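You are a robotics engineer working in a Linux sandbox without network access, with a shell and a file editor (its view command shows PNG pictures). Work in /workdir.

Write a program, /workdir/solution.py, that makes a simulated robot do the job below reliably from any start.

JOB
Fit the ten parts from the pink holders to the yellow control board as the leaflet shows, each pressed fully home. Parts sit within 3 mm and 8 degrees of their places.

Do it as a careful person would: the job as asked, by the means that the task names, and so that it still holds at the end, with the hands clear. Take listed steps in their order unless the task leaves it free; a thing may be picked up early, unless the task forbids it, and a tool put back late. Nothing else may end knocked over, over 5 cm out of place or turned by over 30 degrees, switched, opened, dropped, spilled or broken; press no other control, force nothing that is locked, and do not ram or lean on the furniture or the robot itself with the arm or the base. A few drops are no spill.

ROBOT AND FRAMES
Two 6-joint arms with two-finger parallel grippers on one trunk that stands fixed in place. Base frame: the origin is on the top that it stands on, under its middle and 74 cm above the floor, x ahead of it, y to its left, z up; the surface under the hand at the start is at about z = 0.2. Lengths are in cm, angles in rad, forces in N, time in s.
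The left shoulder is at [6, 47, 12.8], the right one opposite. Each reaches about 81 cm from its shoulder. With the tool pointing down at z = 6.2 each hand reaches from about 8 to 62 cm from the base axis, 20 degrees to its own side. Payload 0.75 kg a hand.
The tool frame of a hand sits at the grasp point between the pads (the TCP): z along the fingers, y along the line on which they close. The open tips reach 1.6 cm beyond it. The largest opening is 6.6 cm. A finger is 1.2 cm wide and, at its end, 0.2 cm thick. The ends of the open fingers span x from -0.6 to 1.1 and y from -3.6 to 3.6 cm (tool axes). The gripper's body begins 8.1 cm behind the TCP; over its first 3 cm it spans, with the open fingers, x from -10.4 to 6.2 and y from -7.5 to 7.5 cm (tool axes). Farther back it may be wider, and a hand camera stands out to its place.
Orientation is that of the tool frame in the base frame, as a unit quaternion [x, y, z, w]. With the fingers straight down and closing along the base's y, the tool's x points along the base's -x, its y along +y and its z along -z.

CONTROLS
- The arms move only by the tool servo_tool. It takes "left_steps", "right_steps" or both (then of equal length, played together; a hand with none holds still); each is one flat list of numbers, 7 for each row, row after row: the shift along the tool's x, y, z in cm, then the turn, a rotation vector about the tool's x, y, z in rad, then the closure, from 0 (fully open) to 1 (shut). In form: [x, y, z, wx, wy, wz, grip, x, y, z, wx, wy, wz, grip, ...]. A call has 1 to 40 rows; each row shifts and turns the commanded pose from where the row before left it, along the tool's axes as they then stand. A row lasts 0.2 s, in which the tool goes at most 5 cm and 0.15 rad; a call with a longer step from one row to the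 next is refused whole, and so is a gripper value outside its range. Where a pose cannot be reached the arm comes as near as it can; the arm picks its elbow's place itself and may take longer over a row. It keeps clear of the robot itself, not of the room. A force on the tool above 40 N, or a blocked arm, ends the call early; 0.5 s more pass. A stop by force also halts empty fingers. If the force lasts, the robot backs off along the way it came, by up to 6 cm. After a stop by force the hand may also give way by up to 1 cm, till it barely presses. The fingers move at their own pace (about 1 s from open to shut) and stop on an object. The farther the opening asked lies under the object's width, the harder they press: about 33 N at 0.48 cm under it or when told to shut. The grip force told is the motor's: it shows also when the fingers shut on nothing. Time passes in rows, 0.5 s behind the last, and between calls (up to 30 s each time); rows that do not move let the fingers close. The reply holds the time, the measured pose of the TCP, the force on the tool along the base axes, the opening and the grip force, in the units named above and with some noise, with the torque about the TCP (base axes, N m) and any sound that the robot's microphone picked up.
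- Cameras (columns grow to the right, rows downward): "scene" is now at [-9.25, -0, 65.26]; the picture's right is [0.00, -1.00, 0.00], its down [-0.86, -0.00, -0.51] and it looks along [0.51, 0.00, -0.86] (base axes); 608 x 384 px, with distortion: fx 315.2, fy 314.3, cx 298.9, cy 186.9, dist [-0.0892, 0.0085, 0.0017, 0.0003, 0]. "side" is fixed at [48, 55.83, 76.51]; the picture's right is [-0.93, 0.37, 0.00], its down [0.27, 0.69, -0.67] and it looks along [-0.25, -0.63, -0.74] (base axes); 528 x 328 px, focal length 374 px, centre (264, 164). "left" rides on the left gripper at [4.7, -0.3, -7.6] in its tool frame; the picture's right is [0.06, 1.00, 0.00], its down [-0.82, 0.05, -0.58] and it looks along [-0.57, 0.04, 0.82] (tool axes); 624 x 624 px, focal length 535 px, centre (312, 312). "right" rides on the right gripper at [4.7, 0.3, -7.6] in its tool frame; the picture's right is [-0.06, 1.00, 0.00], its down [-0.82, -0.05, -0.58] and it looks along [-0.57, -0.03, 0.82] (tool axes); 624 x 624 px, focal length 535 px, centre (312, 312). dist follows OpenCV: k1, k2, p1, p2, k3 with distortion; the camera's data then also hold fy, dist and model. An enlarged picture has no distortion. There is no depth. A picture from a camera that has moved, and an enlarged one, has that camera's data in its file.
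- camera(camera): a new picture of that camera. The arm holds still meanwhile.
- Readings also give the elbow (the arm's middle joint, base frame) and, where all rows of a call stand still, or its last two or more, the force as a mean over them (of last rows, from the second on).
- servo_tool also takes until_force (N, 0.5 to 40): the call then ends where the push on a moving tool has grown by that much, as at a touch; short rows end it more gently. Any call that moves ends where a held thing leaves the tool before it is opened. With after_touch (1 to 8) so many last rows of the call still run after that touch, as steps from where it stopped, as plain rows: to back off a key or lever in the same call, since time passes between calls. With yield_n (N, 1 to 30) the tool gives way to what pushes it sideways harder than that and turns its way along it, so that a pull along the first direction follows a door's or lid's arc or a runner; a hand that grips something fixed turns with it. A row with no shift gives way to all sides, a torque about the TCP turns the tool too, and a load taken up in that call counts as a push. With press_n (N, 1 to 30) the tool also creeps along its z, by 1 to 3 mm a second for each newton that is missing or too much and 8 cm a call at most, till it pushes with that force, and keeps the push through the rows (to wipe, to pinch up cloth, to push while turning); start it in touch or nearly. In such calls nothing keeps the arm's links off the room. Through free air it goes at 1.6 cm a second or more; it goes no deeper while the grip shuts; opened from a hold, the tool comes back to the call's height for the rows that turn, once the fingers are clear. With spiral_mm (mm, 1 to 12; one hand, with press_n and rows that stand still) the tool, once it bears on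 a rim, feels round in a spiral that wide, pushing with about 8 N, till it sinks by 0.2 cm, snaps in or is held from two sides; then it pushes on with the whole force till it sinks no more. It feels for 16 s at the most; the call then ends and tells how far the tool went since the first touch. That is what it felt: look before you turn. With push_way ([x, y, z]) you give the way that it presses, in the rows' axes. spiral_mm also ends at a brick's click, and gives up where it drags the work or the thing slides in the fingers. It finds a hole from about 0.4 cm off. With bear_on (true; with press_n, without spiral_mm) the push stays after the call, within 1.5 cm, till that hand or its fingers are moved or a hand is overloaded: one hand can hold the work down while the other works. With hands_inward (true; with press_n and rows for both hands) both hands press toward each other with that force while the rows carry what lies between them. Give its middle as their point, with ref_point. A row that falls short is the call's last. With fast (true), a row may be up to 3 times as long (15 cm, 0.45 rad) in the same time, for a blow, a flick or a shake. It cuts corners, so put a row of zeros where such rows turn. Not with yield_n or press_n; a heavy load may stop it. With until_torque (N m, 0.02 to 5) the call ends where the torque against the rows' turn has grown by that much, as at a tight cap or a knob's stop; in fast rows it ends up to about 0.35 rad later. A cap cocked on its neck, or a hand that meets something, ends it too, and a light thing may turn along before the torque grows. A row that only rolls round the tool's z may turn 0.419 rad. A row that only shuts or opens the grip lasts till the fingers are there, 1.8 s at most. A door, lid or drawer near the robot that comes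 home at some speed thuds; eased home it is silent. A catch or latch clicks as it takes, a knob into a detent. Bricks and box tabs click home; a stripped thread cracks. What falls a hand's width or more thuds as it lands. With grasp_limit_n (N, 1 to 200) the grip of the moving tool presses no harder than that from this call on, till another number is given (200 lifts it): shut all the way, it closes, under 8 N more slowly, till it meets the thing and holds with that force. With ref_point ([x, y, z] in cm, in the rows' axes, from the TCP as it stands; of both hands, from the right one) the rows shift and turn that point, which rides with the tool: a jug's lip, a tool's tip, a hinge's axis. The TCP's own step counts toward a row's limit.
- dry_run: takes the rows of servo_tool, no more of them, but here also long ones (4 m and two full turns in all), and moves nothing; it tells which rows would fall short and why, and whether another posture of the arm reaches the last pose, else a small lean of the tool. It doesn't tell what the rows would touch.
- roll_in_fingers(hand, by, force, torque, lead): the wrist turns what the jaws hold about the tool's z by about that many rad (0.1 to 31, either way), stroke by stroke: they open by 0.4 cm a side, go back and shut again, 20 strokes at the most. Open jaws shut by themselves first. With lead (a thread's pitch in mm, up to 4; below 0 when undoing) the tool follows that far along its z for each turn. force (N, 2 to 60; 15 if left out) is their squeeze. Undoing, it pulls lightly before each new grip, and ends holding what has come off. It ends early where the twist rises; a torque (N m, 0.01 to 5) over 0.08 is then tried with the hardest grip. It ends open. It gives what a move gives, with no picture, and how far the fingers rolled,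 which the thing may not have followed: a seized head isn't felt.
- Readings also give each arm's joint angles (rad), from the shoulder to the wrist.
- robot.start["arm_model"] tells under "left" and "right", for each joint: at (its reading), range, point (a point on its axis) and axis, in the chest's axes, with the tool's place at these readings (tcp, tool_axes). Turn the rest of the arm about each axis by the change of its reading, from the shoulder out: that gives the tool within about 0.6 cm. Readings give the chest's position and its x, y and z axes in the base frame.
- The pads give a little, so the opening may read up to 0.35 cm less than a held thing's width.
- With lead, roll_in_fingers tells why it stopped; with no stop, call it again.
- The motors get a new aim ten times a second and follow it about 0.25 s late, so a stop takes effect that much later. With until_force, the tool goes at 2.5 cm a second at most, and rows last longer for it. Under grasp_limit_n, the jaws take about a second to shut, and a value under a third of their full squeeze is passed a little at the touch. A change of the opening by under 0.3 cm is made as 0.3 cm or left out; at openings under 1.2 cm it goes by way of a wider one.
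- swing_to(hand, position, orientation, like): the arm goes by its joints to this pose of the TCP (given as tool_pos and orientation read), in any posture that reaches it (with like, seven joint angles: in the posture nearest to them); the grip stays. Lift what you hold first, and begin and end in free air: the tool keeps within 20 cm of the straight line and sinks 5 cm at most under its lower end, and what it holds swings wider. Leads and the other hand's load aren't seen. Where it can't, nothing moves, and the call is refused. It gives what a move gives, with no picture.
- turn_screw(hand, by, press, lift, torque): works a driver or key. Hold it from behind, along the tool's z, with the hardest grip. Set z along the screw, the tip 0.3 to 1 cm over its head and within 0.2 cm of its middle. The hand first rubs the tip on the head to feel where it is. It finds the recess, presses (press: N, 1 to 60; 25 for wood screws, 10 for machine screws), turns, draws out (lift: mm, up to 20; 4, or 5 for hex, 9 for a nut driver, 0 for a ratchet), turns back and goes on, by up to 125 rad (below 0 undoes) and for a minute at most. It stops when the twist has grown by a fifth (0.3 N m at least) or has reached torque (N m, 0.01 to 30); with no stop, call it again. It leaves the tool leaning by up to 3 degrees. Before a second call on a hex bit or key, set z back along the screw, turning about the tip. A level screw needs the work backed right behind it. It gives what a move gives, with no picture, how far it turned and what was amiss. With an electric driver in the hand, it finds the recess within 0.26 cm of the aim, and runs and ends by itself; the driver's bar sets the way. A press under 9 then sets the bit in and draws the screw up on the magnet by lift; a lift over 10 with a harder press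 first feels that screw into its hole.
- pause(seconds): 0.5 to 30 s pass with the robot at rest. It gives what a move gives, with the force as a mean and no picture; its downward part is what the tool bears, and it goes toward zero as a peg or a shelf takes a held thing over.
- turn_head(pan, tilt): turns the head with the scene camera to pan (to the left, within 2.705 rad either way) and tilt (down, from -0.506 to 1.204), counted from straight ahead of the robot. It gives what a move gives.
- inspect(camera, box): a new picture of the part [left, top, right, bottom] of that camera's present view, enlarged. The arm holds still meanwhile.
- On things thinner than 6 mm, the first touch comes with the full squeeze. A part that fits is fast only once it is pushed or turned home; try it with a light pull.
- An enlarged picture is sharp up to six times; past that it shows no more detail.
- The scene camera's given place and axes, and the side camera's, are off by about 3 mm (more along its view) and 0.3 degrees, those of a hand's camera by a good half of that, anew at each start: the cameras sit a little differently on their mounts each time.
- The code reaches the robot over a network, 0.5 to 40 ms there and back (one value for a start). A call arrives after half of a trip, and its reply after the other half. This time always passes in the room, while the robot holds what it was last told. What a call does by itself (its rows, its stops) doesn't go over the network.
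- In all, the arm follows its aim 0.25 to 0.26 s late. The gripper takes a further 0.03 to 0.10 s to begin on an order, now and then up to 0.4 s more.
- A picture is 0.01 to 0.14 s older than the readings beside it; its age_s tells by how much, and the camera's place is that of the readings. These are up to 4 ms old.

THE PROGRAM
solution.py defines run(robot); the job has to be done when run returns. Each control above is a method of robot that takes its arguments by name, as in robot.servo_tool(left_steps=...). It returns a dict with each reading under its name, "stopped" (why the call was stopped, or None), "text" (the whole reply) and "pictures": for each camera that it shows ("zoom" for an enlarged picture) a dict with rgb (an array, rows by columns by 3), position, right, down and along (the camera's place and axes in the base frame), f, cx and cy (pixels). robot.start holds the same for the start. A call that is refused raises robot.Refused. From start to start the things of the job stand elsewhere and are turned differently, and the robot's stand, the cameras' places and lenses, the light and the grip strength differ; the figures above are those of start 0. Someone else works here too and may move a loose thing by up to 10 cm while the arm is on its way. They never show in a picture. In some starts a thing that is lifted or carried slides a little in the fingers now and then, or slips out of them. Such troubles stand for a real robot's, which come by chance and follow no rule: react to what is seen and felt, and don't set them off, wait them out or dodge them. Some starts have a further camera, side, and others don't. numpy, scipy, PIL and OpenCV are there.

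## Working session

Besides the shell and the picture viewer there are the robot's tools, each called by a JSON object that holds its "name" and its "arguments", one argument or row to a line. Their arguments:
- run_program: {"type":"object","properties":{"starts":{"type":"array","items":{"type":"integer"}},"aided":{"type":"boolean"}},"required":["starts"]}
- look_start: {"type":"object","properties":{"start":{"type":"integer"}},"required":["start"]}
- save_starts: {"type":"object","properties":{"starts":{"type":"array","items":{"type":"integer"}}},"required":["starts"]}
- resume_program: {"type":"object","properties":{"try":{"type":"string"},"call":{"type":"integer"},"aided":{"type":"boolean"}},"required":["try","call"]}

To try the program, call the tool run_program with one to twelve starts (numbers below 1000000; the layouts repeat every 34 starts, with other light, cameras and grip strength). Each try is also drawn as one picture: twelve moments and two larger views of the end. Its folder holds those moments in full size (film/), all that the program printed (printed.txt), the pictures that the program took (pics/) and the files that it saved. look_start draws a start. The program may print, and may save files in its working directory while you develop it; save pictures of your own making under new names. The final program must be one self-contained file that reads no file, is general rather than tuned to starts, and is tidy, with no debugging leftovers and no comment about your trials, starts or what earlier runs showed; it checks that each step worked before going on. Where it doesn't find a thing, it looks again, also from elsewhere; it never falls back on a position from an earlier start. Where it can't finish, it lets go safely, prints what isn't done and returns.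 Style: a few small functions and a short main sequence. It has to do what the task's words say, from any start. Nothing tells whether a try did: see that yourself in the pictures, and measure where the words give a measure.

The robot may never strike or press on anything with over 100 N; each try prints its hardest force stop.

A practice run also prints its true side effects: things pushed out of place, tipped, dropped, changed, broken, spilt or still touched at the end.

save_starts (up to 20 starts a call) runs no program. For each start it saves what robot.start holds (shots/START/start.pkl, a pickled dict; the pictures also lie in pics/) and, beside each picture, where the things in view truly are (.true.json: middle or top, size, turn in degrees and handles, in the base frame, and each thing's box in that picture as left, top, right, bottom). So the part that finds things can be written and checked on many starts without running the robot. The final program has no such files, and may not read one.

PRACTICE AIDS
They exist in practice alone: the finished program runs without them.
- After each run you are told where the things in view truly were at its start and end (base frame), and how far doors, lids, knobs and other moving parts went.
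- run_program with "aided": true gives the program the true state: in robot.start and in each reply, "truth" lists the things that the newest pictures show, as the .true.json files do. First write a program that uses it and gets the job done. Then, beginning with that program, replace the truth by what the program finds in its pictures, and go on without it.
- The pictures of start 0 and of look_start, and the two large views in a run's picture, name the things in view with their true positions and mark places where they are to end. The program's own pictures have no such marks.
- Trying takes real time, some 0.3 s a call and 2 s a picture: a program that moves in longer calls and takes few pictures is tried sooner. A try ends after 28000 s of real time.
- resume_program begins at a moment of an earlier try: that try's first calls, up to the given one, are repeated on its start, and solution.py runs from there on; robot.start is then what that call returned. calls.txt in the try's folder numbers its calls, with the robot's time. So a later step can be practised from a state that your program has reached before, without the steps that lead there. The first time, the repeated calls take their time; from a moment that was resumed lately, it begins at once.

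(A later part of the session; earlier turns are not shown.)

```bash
        options += [grasp._replace(cost=cost)] * bool(cost < np.inf)
    best, tried = None, []
    for grasp in sorted(options, key=lambda option: option.cost):
        if (best and grasp.cost + 1 > best.cost) or len(tried) == 10:
            break
        if any(norm(difference(grasp.tool, other) * [1, 1, 1, 1.5, 1.5, 1.5]) < 0.4 for other in tried):
            continue
        tried.append(grasp.tool)
        rest = plan_insertion(arm, part, grasp.tool, grasp.width, 0.08)[0]
        if rest == np.inf:
            offers = receiving_grasps(arm.other, part) if offers is None else offers
            meeting = plan_meeting(arm, grasp.tool, grasp.width, offers, 0.06)
            rest = 1 + meeting.cost if meeting else np.inf
        grasp = grasp._replace(cost=grasp.cost + min(rest, BY_THE_TABLE))
        best = grasp if best is None or grasp.cost < best.cost else best
    return best


def best_pick(cell, part, T):
    """The arm that had best take the part and its grasp; no grasp if neither can get at it."""
    plans = [(arm, grasp) for arm in cell.arms.values() if (grasp := plan_pick(arm, part, T))]
    dbg.say("plans", [(arm.side, round(float(grasp.cost), 1)) for arm, grasp in plans]) #DBG
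    return min(plans, key=lambda plan: plan[1].cost, default=(cell.nearest_arm(T[:3, 3]), None))


def plan_parking(arm, part, held):
    """The tool pose that lays the held part on the free table where both arms reach it, not upside down if possible."""
    cell, hand, options = arm.cell, hand_shape(round(min(arm.gap + 1.2, OPENING), 1)), []
    spots = np.array([[x, y, 3.0] for x in (12, 15, 18, 21) for y in range(-16, 17, 4)])
    crowding = np.maximum(0, 5.5 - np.minimum(cell.world.distance(spots), cell.world.distance(spots - 2.5 * UP)))
    crowding += 0.08 * np.abs(spots[:, 1]) + 0.1 * np.abs(spots[:, 0] - 16)
    for up in {tuple(np.round(spin[:3, :3] @ up, 2)) for up in part.lies for spin in part.spins}:
        for i, yaw in itertools.product(np.argsort(crowding)[:5], np.arange(12) * PI / 6):
            T = resting(part, rot(z=yaw) @ raising(up), spots[i], MAT) @ inv(held)
            drop = max(0, MAT - apply(T, hand.corners)[:, 2].min())
            T = shift(z=drop) @ T
            cost = crowding[i] + 3 * drop + np.arccos(np.clip(-T[2, 2], -1, 1)) + 3 * max(0, -up[2])
            options.append((cost + strain(arm, T) + strain(arm, shift(z=4) @ T) + strain(arm, T @ shift(z=-4)), T))
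    for cost, T in sorted(options, key=lambda option: option[0]):
        if cost < np.inf and clearance(hand, T, cell.world) > 1:
            return T
    raise Setback(f"no room to lay the {part.name} down")


EOF
cat > src/80_skills.py <<'EOF'
# ---------------------------------------------------------------- finding and taking a part

class Track:
    """Where a part is, and the evidence gathered so far for that pose and for each of its twins."""

    def __init__(self, part, pose):
        self.part, self.pose, self.votes = part, pose, np.zeros(len(part.twins))
        self.width, self.quality = None, 0.0

    def update(self, view, spread, anchor=np.eye(4), vote=True):
        """Refines the pose, which is kept relative to the anchor, and tells how well the view bears it out."""
        part = self.part
        T, patch = follow(part, anchor @ self.pose, view, spread, anchor[:3, :3])
        if vote and part.twins[1:]:
            poses = [fit(part.shape, T @ twin, view, spread, (4, 3), axes=anchor[:3, :3]) for twin in part.twins]
            self.votes += [patch.evidence(pose) for pose in poses]
            T, self.votes = poses[self.votes.argmax()], np.roll(self.votes, -self.votes.argmax())
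        self.pose, self.quality = inv(anchor) @ T, patch.quality(T)
        dbg.draw("track " + part.name, view, [(part.shape, T)], self.quality, self.votes[1:] - self.votes[0], dbg.error(view, part, T)) #DBG
        return self.quality


def scout(cell, part):
    """Looks over the table with the hand cameras for a part that the scene camera does not show."""
    near_board = [apply(cell.board, [x, y, -2]) for x, y in ((9, 7), (9, -7), (0, 13), (0, -13), (0, 0))]
    for spot in near_board + [np.array([x, y, 0.5]) for y in (-36, -16, 4, 24) for x in (14, 30, 46)]:
        arm = cell.nearest_arm(spot)
        arm.other.park()
        arm.open(OPENING)
        try:
            arm.look(spot, np.arctan2(*(cell.board[:3, 3] - spot)[1::-1]), slant=0.2, distance=24)
        except Setback:
            continue
        view = arm.view()
        known = cell.world.solids + [("paper", corners, 0) for _, corners, _ in placed(view.blockers[0][0].solids, view.tool)]
        view.blockers.append((cell.world, np.eye(4)))
        for place in Chart([view], 1.2).candidates(part, known, 3):
            evidence, quality, T = search(part, view, place, cell.world, part.rests)[0]
            dbg.draw("scout " + part.name, view, [(part.shape, T)], evidence, quality, place, dbg.error(view, part, T)) #DBG
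            if quality > 0.1 and not cell.mistaken(part, apply(T, part.middle)):
                return T
    cell.mistakes = [mistake for mistake in cell.mistakes if mistake[0] is not part]
    raise Setback(f"the {part.name} is nowhere to be seen")


def guess_pose(cell, part):
    """The likeliest pose of a loose part, which from here on no longer counts as being in the way."""
    guess = cell.loose.pop(part, None)
    cell.rebuild()
    if guess is not None:
        return guess
    others = [apply(T, other.middle) for other, T in cell.loose.items()]
    for seen in cell.sightings:
        place = apply(seen.pose, seen.part.middle)
        if seen.part is part and seen.quality > -0.15 and not cell.mistaken(part, place) and all(
                norm(place - other) > 1.5 for other in others):
            return seen.pose
    return scout(cell, part)


def close_view(arm, part, T, heading):
    place = apply(T, part.middle)
    arm.look(place, heading, points=apply(T, part.shape.corners))
    view = arm.view(place, 1.6)
    view.blockers.append((arm.cell.world, np.eye(4)))
    return view


def examine(arm, part, guess):
    """Looks at a loose part from two sides and tells how it lies."""
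    cell, place, spread = arm.cell, apply(guess, part.middle), (0.3, 0.3, 0.3, 0.08, 0.08, 0.08)
    arm.other.park()
    arm.open(OPENING)
    along = place - SHOULDERS[arm.side] if abs(guess[2, 2]) > 0.9 else guess[:3, 2]
    first = close_view(arm, part, guess, np.arctan2(along[1], along[0]) + 0.5)
    found = search(part, first, place, cell.world, part.rests)
    if found[0][1] < 0.3:
        found = sorted(found + search(part, first, place, cell.world, ASKEW), key=lambda entry: -entry[0])
    dbg.draw("examine " + part.name, first, [(part.shape, found[0][2])], found[0][1], np.array([f[0] for f in found[:5]]), dbg.error(first, part, found[0][2])) #DBG
    if found[0][1] > 0.03:
        second = close_view(arm, part, found[0][2], np.arctan2(first.pose[1, 2], first.pose[0, 2]) + 2.2)
        again = [(evidence, *follow(part, T, second, spread)) for evidence, _, T in found[:6]]
        track = Track(part, max(again, key=lambda entry: entry[0] + entry[2].evidence(entry[1]))[1])
        track.update(second, spread)
        if min(track.update(first, spread), track.update(second, spread, vote=False)) > 0.06:
            return track
    cell.mistakes.append((part, place))
    raise Setback(f"the {part.name} is not where it seemed to be")


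def squared(part, held):
    """The nearest pose in the fingers in which the gripped faces lie flat on the pads."""
    across = held[1, :3]
    k = np.abs(across).argmax()
    normal = unit(across * ([1, 1, 0] if part.round and k < 2 else np.eye(3)[k]))
    return held @ shift(*part.middle) @ turn(*np.cross(normal, across)) @ shift(*-part.middle)


def close_in(arm, track, grasp, anchor):
    """Brings the open hand round the part, looking at it again on the way, and shuts it."""
    part, pose = track.part, track.pose
    arm.travel(anchor() @ pose @ grasp.tool @ shift(z=-5))
    arm.open(grasp.opening)
    for back, spread in ((5, 0.45), (2.2, 0.2)):
        arm.settle(anchor() @ pose @ grasp.tool @ shift(z=-back), 0.3)
        view = arm.view()
        view.blockers.append((arm.cell.world, np.eye(4)))
        if track.update(view, (spread, spread, spread, 0.05, 0.05, 0.05), anchor()) < 0.03:
            raise Setback(f"lost sight of the {part.name}")
        pose = min((track.pose @ twin for twin in part.twins), key=lambda T: norm(rotvec(inv(T) @ pose)))
    arm.settle(anchor() @ pose @ grasp.tool, 0.12, pace=0.6)
    dbg.say("grasp", difference(arm.pose(), anchor() @ pose @ grasp.tool)) #DBG
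    held = squared(part, inv(arm.pose()) @ anchor() @ track.pose)
    held[1, 3] -= apply(held, part.middle)[1]
    arm.open(0)
    dbg.say("gap", arm.gap, grasp.width) #DBG
    if not max(0.08, grasp.width - 0.55) < arm.gap < grasp.width + 0.4:
        arm.open(grasp.opening)
        raise Setback(f"missed the {part.name}")
    track.pose, track.width, track.quality, arm.held = held, grasp.width, np.inf, track


def check_hold(arm, view=None):
    """Measures anew how the part sits in the fingers, and seeks it more widely where it may have slid."""
    track, part, spread = arm.held, arm.held.part, (0.15, 0.15, 0.15, 0.006, 0.06, 0.006)
    if arm.gap < 0.06:
        arm.held = None
        raise Setback(f"the {part.name} has slipped out")
    view, before = view or arm.view(), track.quality
    track.pose = squared(part, track.pose)
    if track.update(view, spread, view.tool, vote=before == np.inf) < 0.8 * before:
        T = view.tool @ track.pose
        patch = Patch(part, view, apply(T, part.middle), 1.2)
        slid = [patch.slide(view.tool @ shift(z=1 + z) @ turn(y=pitch) @ shift(z=-1) @ track.pose, view.tool[:3, 2])
                for pitch in np.arange(-0.75, 0.8, 0.15) for z in (-0.4, 0, 0.4, 0.8)]
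        poses = [fit(part.shape, pose, view, spread, axes=view.tool[:3, :3]) for _, pose in sorted(slid, key=lambda s: -s[0])[:4]]
        best = max(poses, key=patch.evidence)
        if patch.evidence(best) > patch.evidence(T) + 1.5:
            dbg.say("SLID", patch.evidence(best), patch.evidence(T), difference(inv(view.tool) @ best, track.pose)) #DBG
            track.pose = inv(view.tool) @ best
            track.update(view, spread, view.tool, vote=False)
    dbg.say("held", track.pose[:3, 3], arm.gap) #DBG
    if track.quality < 0.0 or abs(arm.gap - track.width) > 0.6:
        raise Setback(f"the {part.name} sits askew in the fingers")


def back_off(arm, distance):
    """Draws the hand back along its fingers."""
    arm.glide(arm.pose() @ shift(z=-distance), learn=False)


def lift(arm, height):
    """Raises the hand, leaning to or from the shoulder where the arm needs the room."""
    T = arm.pose()
    outward = unit(np.r_[(T[:3, 3] - SHOULDERS[arm.side])[:2], 0])
    goals = [shift(*UP * height + outward * lean * height) @ T for lean in (0, 0.4, -0.4, 0.8, -0.8)]
    arm.glide(max(goals, key=lambda goal: min(arm.leeway(goal), 0.02)), 1.5, learn=False)


def pick(cell, part):
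    """Takes a loose part; returns the arm that holds it."""
    guess = guess_pose(cell, part)
    track = examine(best_pick(cell, part, guess)[0], part, guess)
    arm, grasp = best_pick(cell, part, track.pose)
    dbg.plan(cell, part, track.pose) #DBG
    if not grasp:
        raise Setback(f"no way to get at the {part.name}")
    dbg.say("pick", arm.side, grasp.cost, grasp.width, grasp.opening, grasp.tool[:3, 2], grasp.tool[:3, 3]) #DBG
    arm.other.park()
    close_in(arm, track, grasp, lambda: np.eye(4))
    back_off(arm, 3)
    lift(arm, 4)
    check_hold(arm)
    return arm


def let_go(arm, spare, distance):
    arm.held = None
    arm.open(min(OPENING, arm.gap + spare))
    back_off(arm, distance)


def put_down(arm):
    goal = plan_parking(arm, arm.held.part, arm.held.pose)
    dbg.say("PUT DOWN", arm.held.part.name, goal[:3, 3], goal[:3, 2], (goal @ arm.held.pose)[2, :3]) #DBG
    arm.travel(shift(z=4) @ goal)
    arm.glide(shift(z=1.5) @ goal)
    arm.glide(shift(z=-0.15) @ goal, 0.5, learn=False)
    let_go(arm, 1.2, 4)
    lift(arm, 3)


def hand_over(giver, meeting):
    taker, track = giver.other, giver.held
    giver.travel(meeting.pose @ inv(track.pose))
    check_hold(giver)
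    close_in(taker, track, meeting.grasp, giver.pose)
    let_go(giver, 1.6, 5)
    check_hold(taker)
    giver.park()
    return taker


# ---------------------------------------------------------------- seating a part

def see_board(cell, view, without):
    """The board's pose in a view, in which the fitted parts other than one count as hiding it."""
    view.blockers += [(part.shape, cell.board @ part.seat) for part in cell.fitted if part is not without]
    board, share = fit_board(view, cell.board, 12)
    dbg.state['share'] = share #DBG
    return board


class Approach:
    """Steers the tip of a held part onto its socket."""

    def __init__(self, arm, seat):
        self.arm, self.seat, self.part = arm, seat, arm.held.part
        self.trim, self.fix = np.zeros(3), np.zeros(3)

    def sight(self):
        """Sees the board and the held part together; returns the way from the socket's mouth to the tip."""
        arm, part, view = self.arm, self.part, self.arm.view()
        check_hold(arm, view)
        T = view.tool @ arm.held.pose
        view.blockers.append((part.shape, T))
        self.seen = see_board(arm.cell, view, part) @ inv(arm.cell.board) @ self.seat
        self.tip, self.ray = apply(arm.held.pose, part.tip), apply(T, part.tip) - view.eye
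        error = apply(T, part.tip) - apply(self.seen, part.tip + part.stroke * UP) + self.fix
        dbg.say("seat", dbg.state['share'], difference(self.seen, self.seat)[:3], "off", error, np.degrees(rotvec(inv(self.seen) @ T))) #DBG
        return error

    def hover(self, aside, height):
        goal = shift(*aside + self.trim - self.fix) @ self.seen @ shift(z=self.part.stroke + height) @ inv(self.arm.held.pose)
        if self.arm.leeway(goal) < -0.1 or norm(self.trim) > 1.5 or not self.arm.glide(goal, 0.4, learn=False):
            raise Setback(f"the {self.part.name} cannot be brought over its socket")
        return self.sight() - aside - height * UP

    def lower(self, aside, height, tolerance):
        """Comes down till the tip hovers close to the aim, then lets it sink. Tells how far under the mouth it got."""
        for attempt in range(6):
            self.hover(aside, 1.0)
            error = self.hover(aside, height)
            self.trim -= error * (0.8 if norm(error[:2]) > 0.2 else 0.4)
            if norm(error[:2]) < tolerance + 0.012 * attempt:
                break
        self.arm.dive(error[2] + 1.6 * height, 6, self.tip)
        depth = -self.sight()[2]
        dbg.say("DIVE", aside[:2], attempt, error, depth, self.arm.cell.reply[self.arm.side + "_contact_force"]) #DBG
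        return depth

    def enter(self):
        """Touches down beside the hole, which tells the depth that the camera judges poorly, then finds the hole."""
        self.sight()
        self.trim -= 0.8 * self.hover(np.zeros(3), 1.6)
        self.fix = np.clip(self.lower(-0.55 * self.seat[:3, 1], 0.45, 0.15), -0.35, 0.35) * self.ray / self.ray[2]
        for aside in ((0, 0), (0, 0), (0.1, 0), (-0.1, 0), (0, 0.08), (0, -0.08), (0.2, 0), (-0.2, 0), (0, 0)):
            depth = self.lower(self.arm.pose()[:3, :2] @ aside * [1, 1, 0], 0.25, 0.06)
            if 0.04 < depth < 0.25:
                self.arm.push(17, self.tip)
                depth = -self.sight()[2]
                dbg.say("DIVE2", depth) #DBG
            if depth > 0.18:
                return
        raise Setback(f"the {self.part.name} does not go in")


def insert(arm, seat):
    """Puts the held part into its socket, presses it and lets go. Tells whether it snapped home."""
    track = arm.held
    arm.travel(seat @ shift(z=track.part.stroke + 2.8) @ inv(track.pose))
    dbg.checkpoint(arm.cell, 'hover' + str(arm.cell.parts.index(track.part))) #DBG
    approach = Approach(arm, seat)
    approach.enter()
    snapped = arm.press((17, 22, 27, 32, 36), approach.tip)
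    let_go(arm, 1.0, 4)
    return snapped


def standing(cell, view, part):
    """How far a part stands above its seat; None if the view does not show it in its socket."""
    board = see_board(cell, view, part)
    view.blockers.append((BOARD, board))
    seat = board @ part.seat
    patch = Patch(part, view, apply(seat, part.middle), 1.0)
    T = max((seat @ shift(z=z) for z in np.arange(-0.1, part.stroke + 0.1, 0.05)), key=lambda T: patch.score(T)[0])
    T = fit(part.shape, T, view, (0.03, 0.03, 0.3, 0.02, 0.02, 0.02), (5, 3, 3))
    dbg.draw("STANDING " + part.name, view, [(part.shape, T)], difference(T, seat)[2], patch.quality(T), difference(T, seat)) #DBG
    return (T - seat)[2, 3] if patch.quality(T) > 0.1 and norm((T - seat)[:2, 3]) < 0.2 else None


def tamp(cell, part, proud, forces):
    """Presses on top of a part with the shut fingertips. Returns the arm and whether the part snapped home."""
    tip, top = np.array([0.25, 0, TIP]), cell.board @ part.seat @ shift(z=part.body[2] + proud)
    options = [(strain(arm, T) + strain(arm, shift(z=4) @ T) + norm(lean) + tightness(clearance(hand_shape(0.0), T, cell.world), 0, 1), arm, T)
               for arm in cell.arms.values() for yaw in (-PI / 2, PI / 2) for lean in itertools.product((0, -0.3, 0.3), repeat=2)
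               for T in [top @ turn(*lean) @ turn(z=yaw) @ frame(DOWN) @ shift(*-tip)]]
    _, arm, goal = min(options, key=lambda option: option[0])
    arm.other.park()
    arm.travel(shift(z=3) @ goal)
    arm.open(0)
    goal = see_board(cell, arm.view(), None) @ inv(cell.board) @ goal
    for height in (1.2, 0.4):
        arm.settle(shift(z=height) @ goal, 0.1, pace=0.4)
    arm.dive(0.6, 6, tip)
    snapped = arm.press(forces, tip)
    back_off(arm, 3)
    arm.open(OPENING)
    return arm, snapped


def secure(arm, part, snapped):
    """Sees to it that a part in its socket is fully home. Tells whether it is in its socket at all."""
    for forces in ((20, 28, 35), (25, 48), (25, 60), ()):
        proud = standing(arm.cell, arm.view(), part)
        if proud is None:
            return False
        if proud < 0.25 and (snapped or len(forces) < 3):
            arm.cell.fitted.append(part)
            arm.cell.rebuild()
            lift(arm, 4)
            return True
        if forces:
            arm, snapped = tamp(arm.cell, part, proud, forces)
    raise Setback(f"the {part.name} does not go fully home")


def found_in_socket(cell, part):
    """Whether the part is in its socket already, as after a slip; it is then pressed home."""
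    seat = cell.board @ part.seat
    if standing(cell, cell.view(seat[:3, 3], 6), part) is None:
        return False
    arm = cell.nearest_arm(seat[:3, 3])
    arm.open(OPENING)
    arm.look(seat[:3, 3], 0.0, distance=15)
    return secure(arm, part, False)


EOF
cat > src/90_main.py <<'EOF'
# ---------------------------------------------------------------- the job

def fit_part(cell, part):
    cell.survey()
    dbg.checkpoint(cell, f"part{cell.parts.index(part)}_{dbg.state['calls']}") #DBG
    if part not in cell.loose and found_in_socket(cell, part):
        return
    arm = pick(cell, part)
    seat = plan_insertion(arm, part, inv(arm.held.pose), arm.held.width)[1]
    if seat is None:
        meeting = plan_meeting(arm, inv(arm.held.pose), arm.held.width, receiving_grasps(arm.other, part))
        if meeting:
            dbg.say("meeting", meeting.cost, meeting.grasp.width, meeting.grasp.tool[:3, 2], meeting.grasp.tool[:3, 3], meeting.pose[:3, 3]) #DBG
            arm = hand_over(arm, meeting)
            seat = plan_insertion(arm, part, inv(arm.held.pose), arm.held.width)[1]
    if seat is None:
        raise Setback(f"the {part.name} has to be taken anew from the table")
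    if not secure(arm, part, insert(arm, seat)):
        raise Setback(f"the {part.name} is not in its socket")


def clear_hands(cell):
    """Lays down what is held and parks both arms, the empty hand first."""
    for arm in sorted(cell.arms.values(), key=lambda arm: arm.held is not None):
        for _ in range(3):
            try:
                arm.bias = SAG
                if arm.held:
                    lift(arm, 4)
                    put_down(arm)
                elif arm.room(arm.pose(), arm.hand) < 3:
                    let_go(arm, 1.0, 4)
                    lift(arm, 3)
                arm.park()
                break
            except (Setback, cell.robot.Refused) as trouble:
                print("While clearing the hands:", trouble)
                dbg.say("SETBACK while clearing", trouble) #DBG


def persist(cell, step, attempts):
    """Tries a step till it works; tells whether it did."""
    for _ in range(attempts):
        try:
            step()
            return True
        except Exception as trouble:
            print("Setback:", trouble)
            dbg.trouble(trouble) #DBG
            clear_hands(cell)
    return False


def run(robot):
    cell = Cell(robot, parts_in_order())
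    cell, resumed = dbg.begin(globals(), robot) #DBG
    set_up = [cell.find_board] + [arm.calibrate for arm in cell.arms.values()]
    set_up = set_up * (not resumed) #DBG
    if all(persist(cell, step, 3) for step in set_up):
        for part in cell.parts * 2:
            if part not in cell.fitted:
                persist(cell, functools.partial(fit_part, cell, part), 10)
    clear_hands(cell)
    missing = [part.name for part in cell.parts if part not in cell.fitted]
    print("Not done: " + ", ".join(missing) if missing else "All ten parts are fitted.")
EOF
python3 - <<'EOF'
s=open('/workdir/src/20_solids.py').read()
s=s.replace("pink=(195, 150, 145))","pink=(195, 150, 145), paper=(220, 220, 215))")
open('/workdir/src/20_solids.py','w').write(s)
s=open('/workdir/src/30_models.py').read()
s=s.replace('''    def __init__(self, name, solids, seat, rests, twins=(), spins=1, sunk=0.0, bore=0.0):
        """rests: the directions that may point up when it lies loose; twins: other poses that look nearly alike;
        spins: in how many ways it fits; sunk: its depth in a holder; bore: how far it slides onto a shaft."""
        self.name, self.seat, self.rests, self.sunk = name, shift(*seat), rests, sunk
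''','''    def __init__(self, name, solids, seat, lies, stands=(), twins=(), spins=1, sunk=0.0, bore=0.0):
        """lies, stands: the directions that point up when it rests firmly, or less so; twins: other poses that look
        nearly alike; spins: in how many ways it fits; sunk: its depth in a holder; bore: how far it goes onto a shaft."""
        self.name, self.seat, self.sunk = name, shift(*seat), sunk
        self.lies, self.rests = lies, [*lies, *stands]
''')
s=s.replace('''ANY_SIDE = FLAT + [(0, 1, 0), (0, -1, 0), (0, 0, 1), (0, 0, -1)]
''','''ON_END, UPRIGHT, UPSIDE_DOWN = [(0, 1, 0), (0, -1, 0)], [(0, 0, 1)], [(0, 0, -1)]
''')
s=s.replace("[(1, 0, 0), (0, 1, 0), (0, 0, -1)], spins=2)","FLAT[:1], ON_END[:1] + UPSIDE_DOWN, spins=2)")
s=s.replace("ANY_SIDE, [turn(z=k * PI / 2) for k in (1, 2, 3)])","FLAT + ON_END + UPSIDE_DOWN, UPRIGHT,\n                [turn(z=k * PI / 2) for k in (1, 2, 3)])")
s=s.replace("FLAT + [(0, 0, 1)], [turn(z=PI)], sunk=0.8)","FLAT, UPRIGHT, [turn(z=PI)], sunk=0.8)")
s=s.replace("(-4.6, y, 1), ANY_SIDE, [turn(z=PI)])","(-4.6, y, 1), FLAT + UPSIDE_DOWN, ON_END + UPRIGHT, [turn(z=PI)])")
s=s.replace('''    return Part("display", solids, (-4.6, -4, 1), ANY_SIDE + [(0.64, 0, 0.77), (-0.64, 0, 0.77)], [turn(z=PI)])''','''    tilted = [(0.64, 0, 0.77), (-0.64, 0, 0.77)]
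    return Part("display", solids, (-4.6, -4, 1), FLAT + UPSIDE_DOWN + tilted, ON_END + UPRIGHT, [turn(z=PI)])''')
s=s.replace('''    rests = [(1, 0, 0), (0, 0, 1), (0, 0, -1)]
    return Part("knob", solids, (-0.8, -8.8, 1.14), rests, [shift(z=1.6) @ turn(x=PI)], spins=12, bore=1.05)''','''    return Part("knob", solids, (-0.8, -8.8, 1.14), FLAT[:1] + UPRIGHT + UPSIDE_DOWN, (), [shift(z=1.6) @ turn(x=PI)],
                spins=12, bore=1.05)''')
open('/workdir/src/30_models.py','w').write(s)
s=open('/workdir/dev/dbg.py').read()
s=s.replace("""        if n=='View': return None
""","""        if n=='View': return None
        if n=='Sighting': return ('@sighting',[plain(x) for x in v])
        if n=='tuple' and len(v)==2 and type(v[0]).__name__=='Part': return ('@pair',[plain(x) for x in v])
""").replace("""            if v[0]=='@shape'""","""            if v[0]=='@sighting': return g['Sighting'](*[full(x) for x in v[1]])
            if v[0]=='@pair': return tuple(full(x) for x in v[1])
            if v[0]=='@shape'""")
s+='''
def trouble(e):
    import traceback
    say('SETBACK',e)
    if type(e).__name__!='Setback': say('CRASH',traceback.format_exc()); print(traceback.format_exc()[-600:])
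def stock(cell,chart):
    from sol import apply,MAP,MAP_SCALE,on_ray
    class V: truth=state['truth']
    bad=[]
    for p in cell.parts:
        if p in cell.fitted: continue
        if p not in cell.loose: bad.append(p.name+':none')
    say('stock',{p.name:tuple(float(x) for x in apply(T,p.middle).round(1)) for p,T in cell.loose.items()},bad,len(cell.bystanders))
    img=np.clip(chart.image[...,::-1],0,255).astype('u1').copy()
    for _,c,_ in cell.world.solids:
        u=((on_ray(chart.eye,c,chart.height)[:,:2]-MAP[0,0])*MAP_SCALE).round().astype('i4'); cv2.polylines(img,[cv2.convexHull(u)],True,(255,0,255),1)
    os.makedirs('ov',exist_ok=True); cv2.imwrite(f"ov/chart{state['calls']:04d}.jpg",img.transpose(1,0,2)[::-1,::-1])
def plan(cell,part,T):
    if SAVE: pickle.dump(dict(part=part.name,T=T,world=cell.world.solids,board=cell.board,arms={s:(a.offset,a.base) for s,a in cell.arms.items()}),open(f"plan{state['calls']:04d}.pkl",'wb'))
'''
open('/workdir/dev/dbg.py','w').write(s)
EOF
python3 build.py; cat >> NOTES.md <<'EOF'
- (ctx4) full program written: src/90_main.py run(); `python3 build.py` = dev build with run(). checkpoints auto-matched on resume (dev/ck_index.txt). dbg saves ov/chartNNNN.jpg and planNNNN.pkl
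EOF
cat > dev/t_plan.py <<'EOF'
import sys,time; sys.path.insert(0,'/workdir/dev')
import dbg; dbg.SAVE=False
from sol import *
import sol
def fresh(bx=27.6,by=-1.8):
    import pickle
    class R: start=pickle.load(open('/workdir/shots/0/start.pkl','rb'))
    cell=Cell(R,parts_in_order()); cell.board=shift(bx,by,BOARD_HEIGHT)
    for a in cell.arms.values():
        T=PARKED[a.side]; cell.reply=dict(cell.reply,**{a.side+'_tool_pos':T[:3,3],a.side+'_orientation':Rotation.from_matrix(T[:3,:3]).as_quat()})
    return cell
if __name__=='__main__':
    dbg.say=lambda *a:None
    rng=np.random.default_rng(0)
    for bx,by in ((27.6,-1.8),(32.6,-1.8),(32.6,-11.8)):
        cell=fresh(bx,by); print(bx,by)
        for k,part in enumerate(cell.parts):
            cell.fitted=cell.parts[:k]; cell.rebuild(); out=[]; t=time.time()
            offers={s:receiving_grasps(a,part) for s,a in cell.arms.items()}
            for up in part.lies[::2] if len(part.lies)>3 else part.lies[-2:]:
                T=resting(part,rot(z=rng.uniform(0,7))@raising(up),np.array([15,0,0]),MAT)
                out.append(f"{up}:"+'/'.join(f'{g.cost:.1f}' if g else '-' for g in [plan_pick(a,part,T) for a in cell.arms.values()]))
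            print(' ',part.name,[round(float(o[0].cost),1) if o else None for o in offers.values()],' '.join(out).replace(', ',','),f'{time.time()-t:.0f}s',flush=True)
EOF
timeout 560 python3 dev/t_plan.py
```

```text
27.6 -1.8
  green fuse [0.1, 0.9] (1,0,0):3.8/2.3 5s
  red fuse [0.1, 0.1] (1,0,0):2.3/2.3 4s
  orange fuse [0.8, 0.1] (1,0,0):2.3/3.7 6s
  relay K1 [0.1, 1.3] (1,0,0):5.2/2.5 (0,1,0):4.6/2.5 (0,0,-1):8.1/8.1 9s
  relay K2 [0.3, 0.5] (1,0,0):2.9/2.8 (0,1,0):2.9/2.6 (0,0,-1):8.1/8.1 11s
  controller card [1.6, 0.3] (1,0,0):3.1/4.4 (-1,0,0):3.1/4.5 8s
  green plug [0.1, 0.9] (-1,0,0):3.1/1.9 (0,0,-1):8.0/8.0 9s
  grey plug [0.1, 0.1] (-1,0,0):3.1/3.0 (0,0,-1):8.0/8.0 11s
  display [0.6, 0.1] (1,0,0):1.8/2.4 (0,0,-1):8.0/8.0 (-0.64,0,0.77):1.5/1.5 15s
  knob [1.2, 0.0] (0,0,1):8.0/0.0 (0,0,-1):8.0/8.0 47s
32.6 -1.8
  green fuse [0.1, 1.3] (1,0,0):4.8/2.3 4s
  red fuse [0.4, 0.6] (1,0,0):2.8/2.6 5s
  orange fuse [1.3, 0.1] (1,0,0):2.3/4.4 4s
  relay K1 [0.1, 1.6] (1,0,0):8.1/2.4 (0,1,0):4.7/2.5 (0,0,-1):4.7/8.1 7s
  relay K2 [0.8, 0.9] (1,0,0):4.0/4.0 (0,1,0):3.9/3.9 (0,0,-1):8.1/8.1 10s
  controller card [2.7, 0.3] (1,0,0):3.1/5.4 (-1,0,0):3.1/5.4 6s
  green plug [0.1, 0.9] (-1,0,0):3.1/1.9 (0,0,-1):4.1/8.0 8s
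  grey plug [0.1, 0.1] (-1,0,0):3.1/3.0 (0,0,-1):8.0/8.0 10s
  display [0.7, 0.1] (1,0,0):1.8/2.5 (0,0,-1):8.0/8.0 (-0.64,0,0.77):1.7/1.5 10s
  knob [2.2, 0.0] (0,0,1):8.0/0.0 (0,0,-1):8.0/8.0 48s
32.6 -11.8
  green fuse [1.1, 0.1] (1,0,0):2.3/4.1 5s
  red fuse [2.3, 0.1] (1,0,0):2.3/8.3 3s
  orange fuse [None, 0.1] (1,0,0):2.3/8.3 3s
  relay K1 [1.3, 0.1] (1,0,0):2.5/5.6 (0,1,0):2.6/6.2 (0,0,-1):8.1/8.1 8s
  relay K2 [3.7, 0.1] (1,0,0):2.5/8.1 (0,1,0):2.4/8.1 (0,0,-1):8.1/6.8 6s
  controller card [None, 0.3] (1,0,0):3.1/9.0 (-1,0,0):3.1/9.0 4s
  green plug [0.8, 0.1] (-1,0,0):1.9/3.0 (0,0,-1):8.0/8.0 8s
  grey plug [1.6, 0.1] (-1,0,0):3.0/6.2 (0,0,-1):8.0/8.0 9s
  display [None, 0.1] (1,0,0):1.8/8.0 (0,0,-1):8.0/8.0 (-0.64,0,0.77):8.0/1.5 7s
  knob [None, 0.0] (0,0,1):8.0/0.0 (0,0,-1):8.0/8.0 44s
```

```bash
cd /workdir && wc -l src/*.py && cat build.py
```

```text
  128 src/10_geometry.py
   98 src/20_solids.py
  124 src/30_models.py
  244 src/40_vision.py
  229 src/50_arm.py
  186 src/60_cell.py
  162 src/70_plans.py
  338 src/80_skills.py
   65 src/90_main.py
 1574 total
import glob,sys,re
src=''.join(open(f).read() for f in sorted(glob.glob('/workdir/src/*.py')))
if 'final' in sys.argv:
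    src=''.join(l for l in src.splitlines(True) if '#DBG' not in l)
    open('/workdir/solution.py','w').write(src.rstrip()+'\n')
else:
    open('/workdir/dev/sol.py','w').write(src)
    open('/workdir/solution.py','w').write(src+''.join(open(f'/workdir/dev/{a}.py').read() for a in sys.argv[1:]))
```

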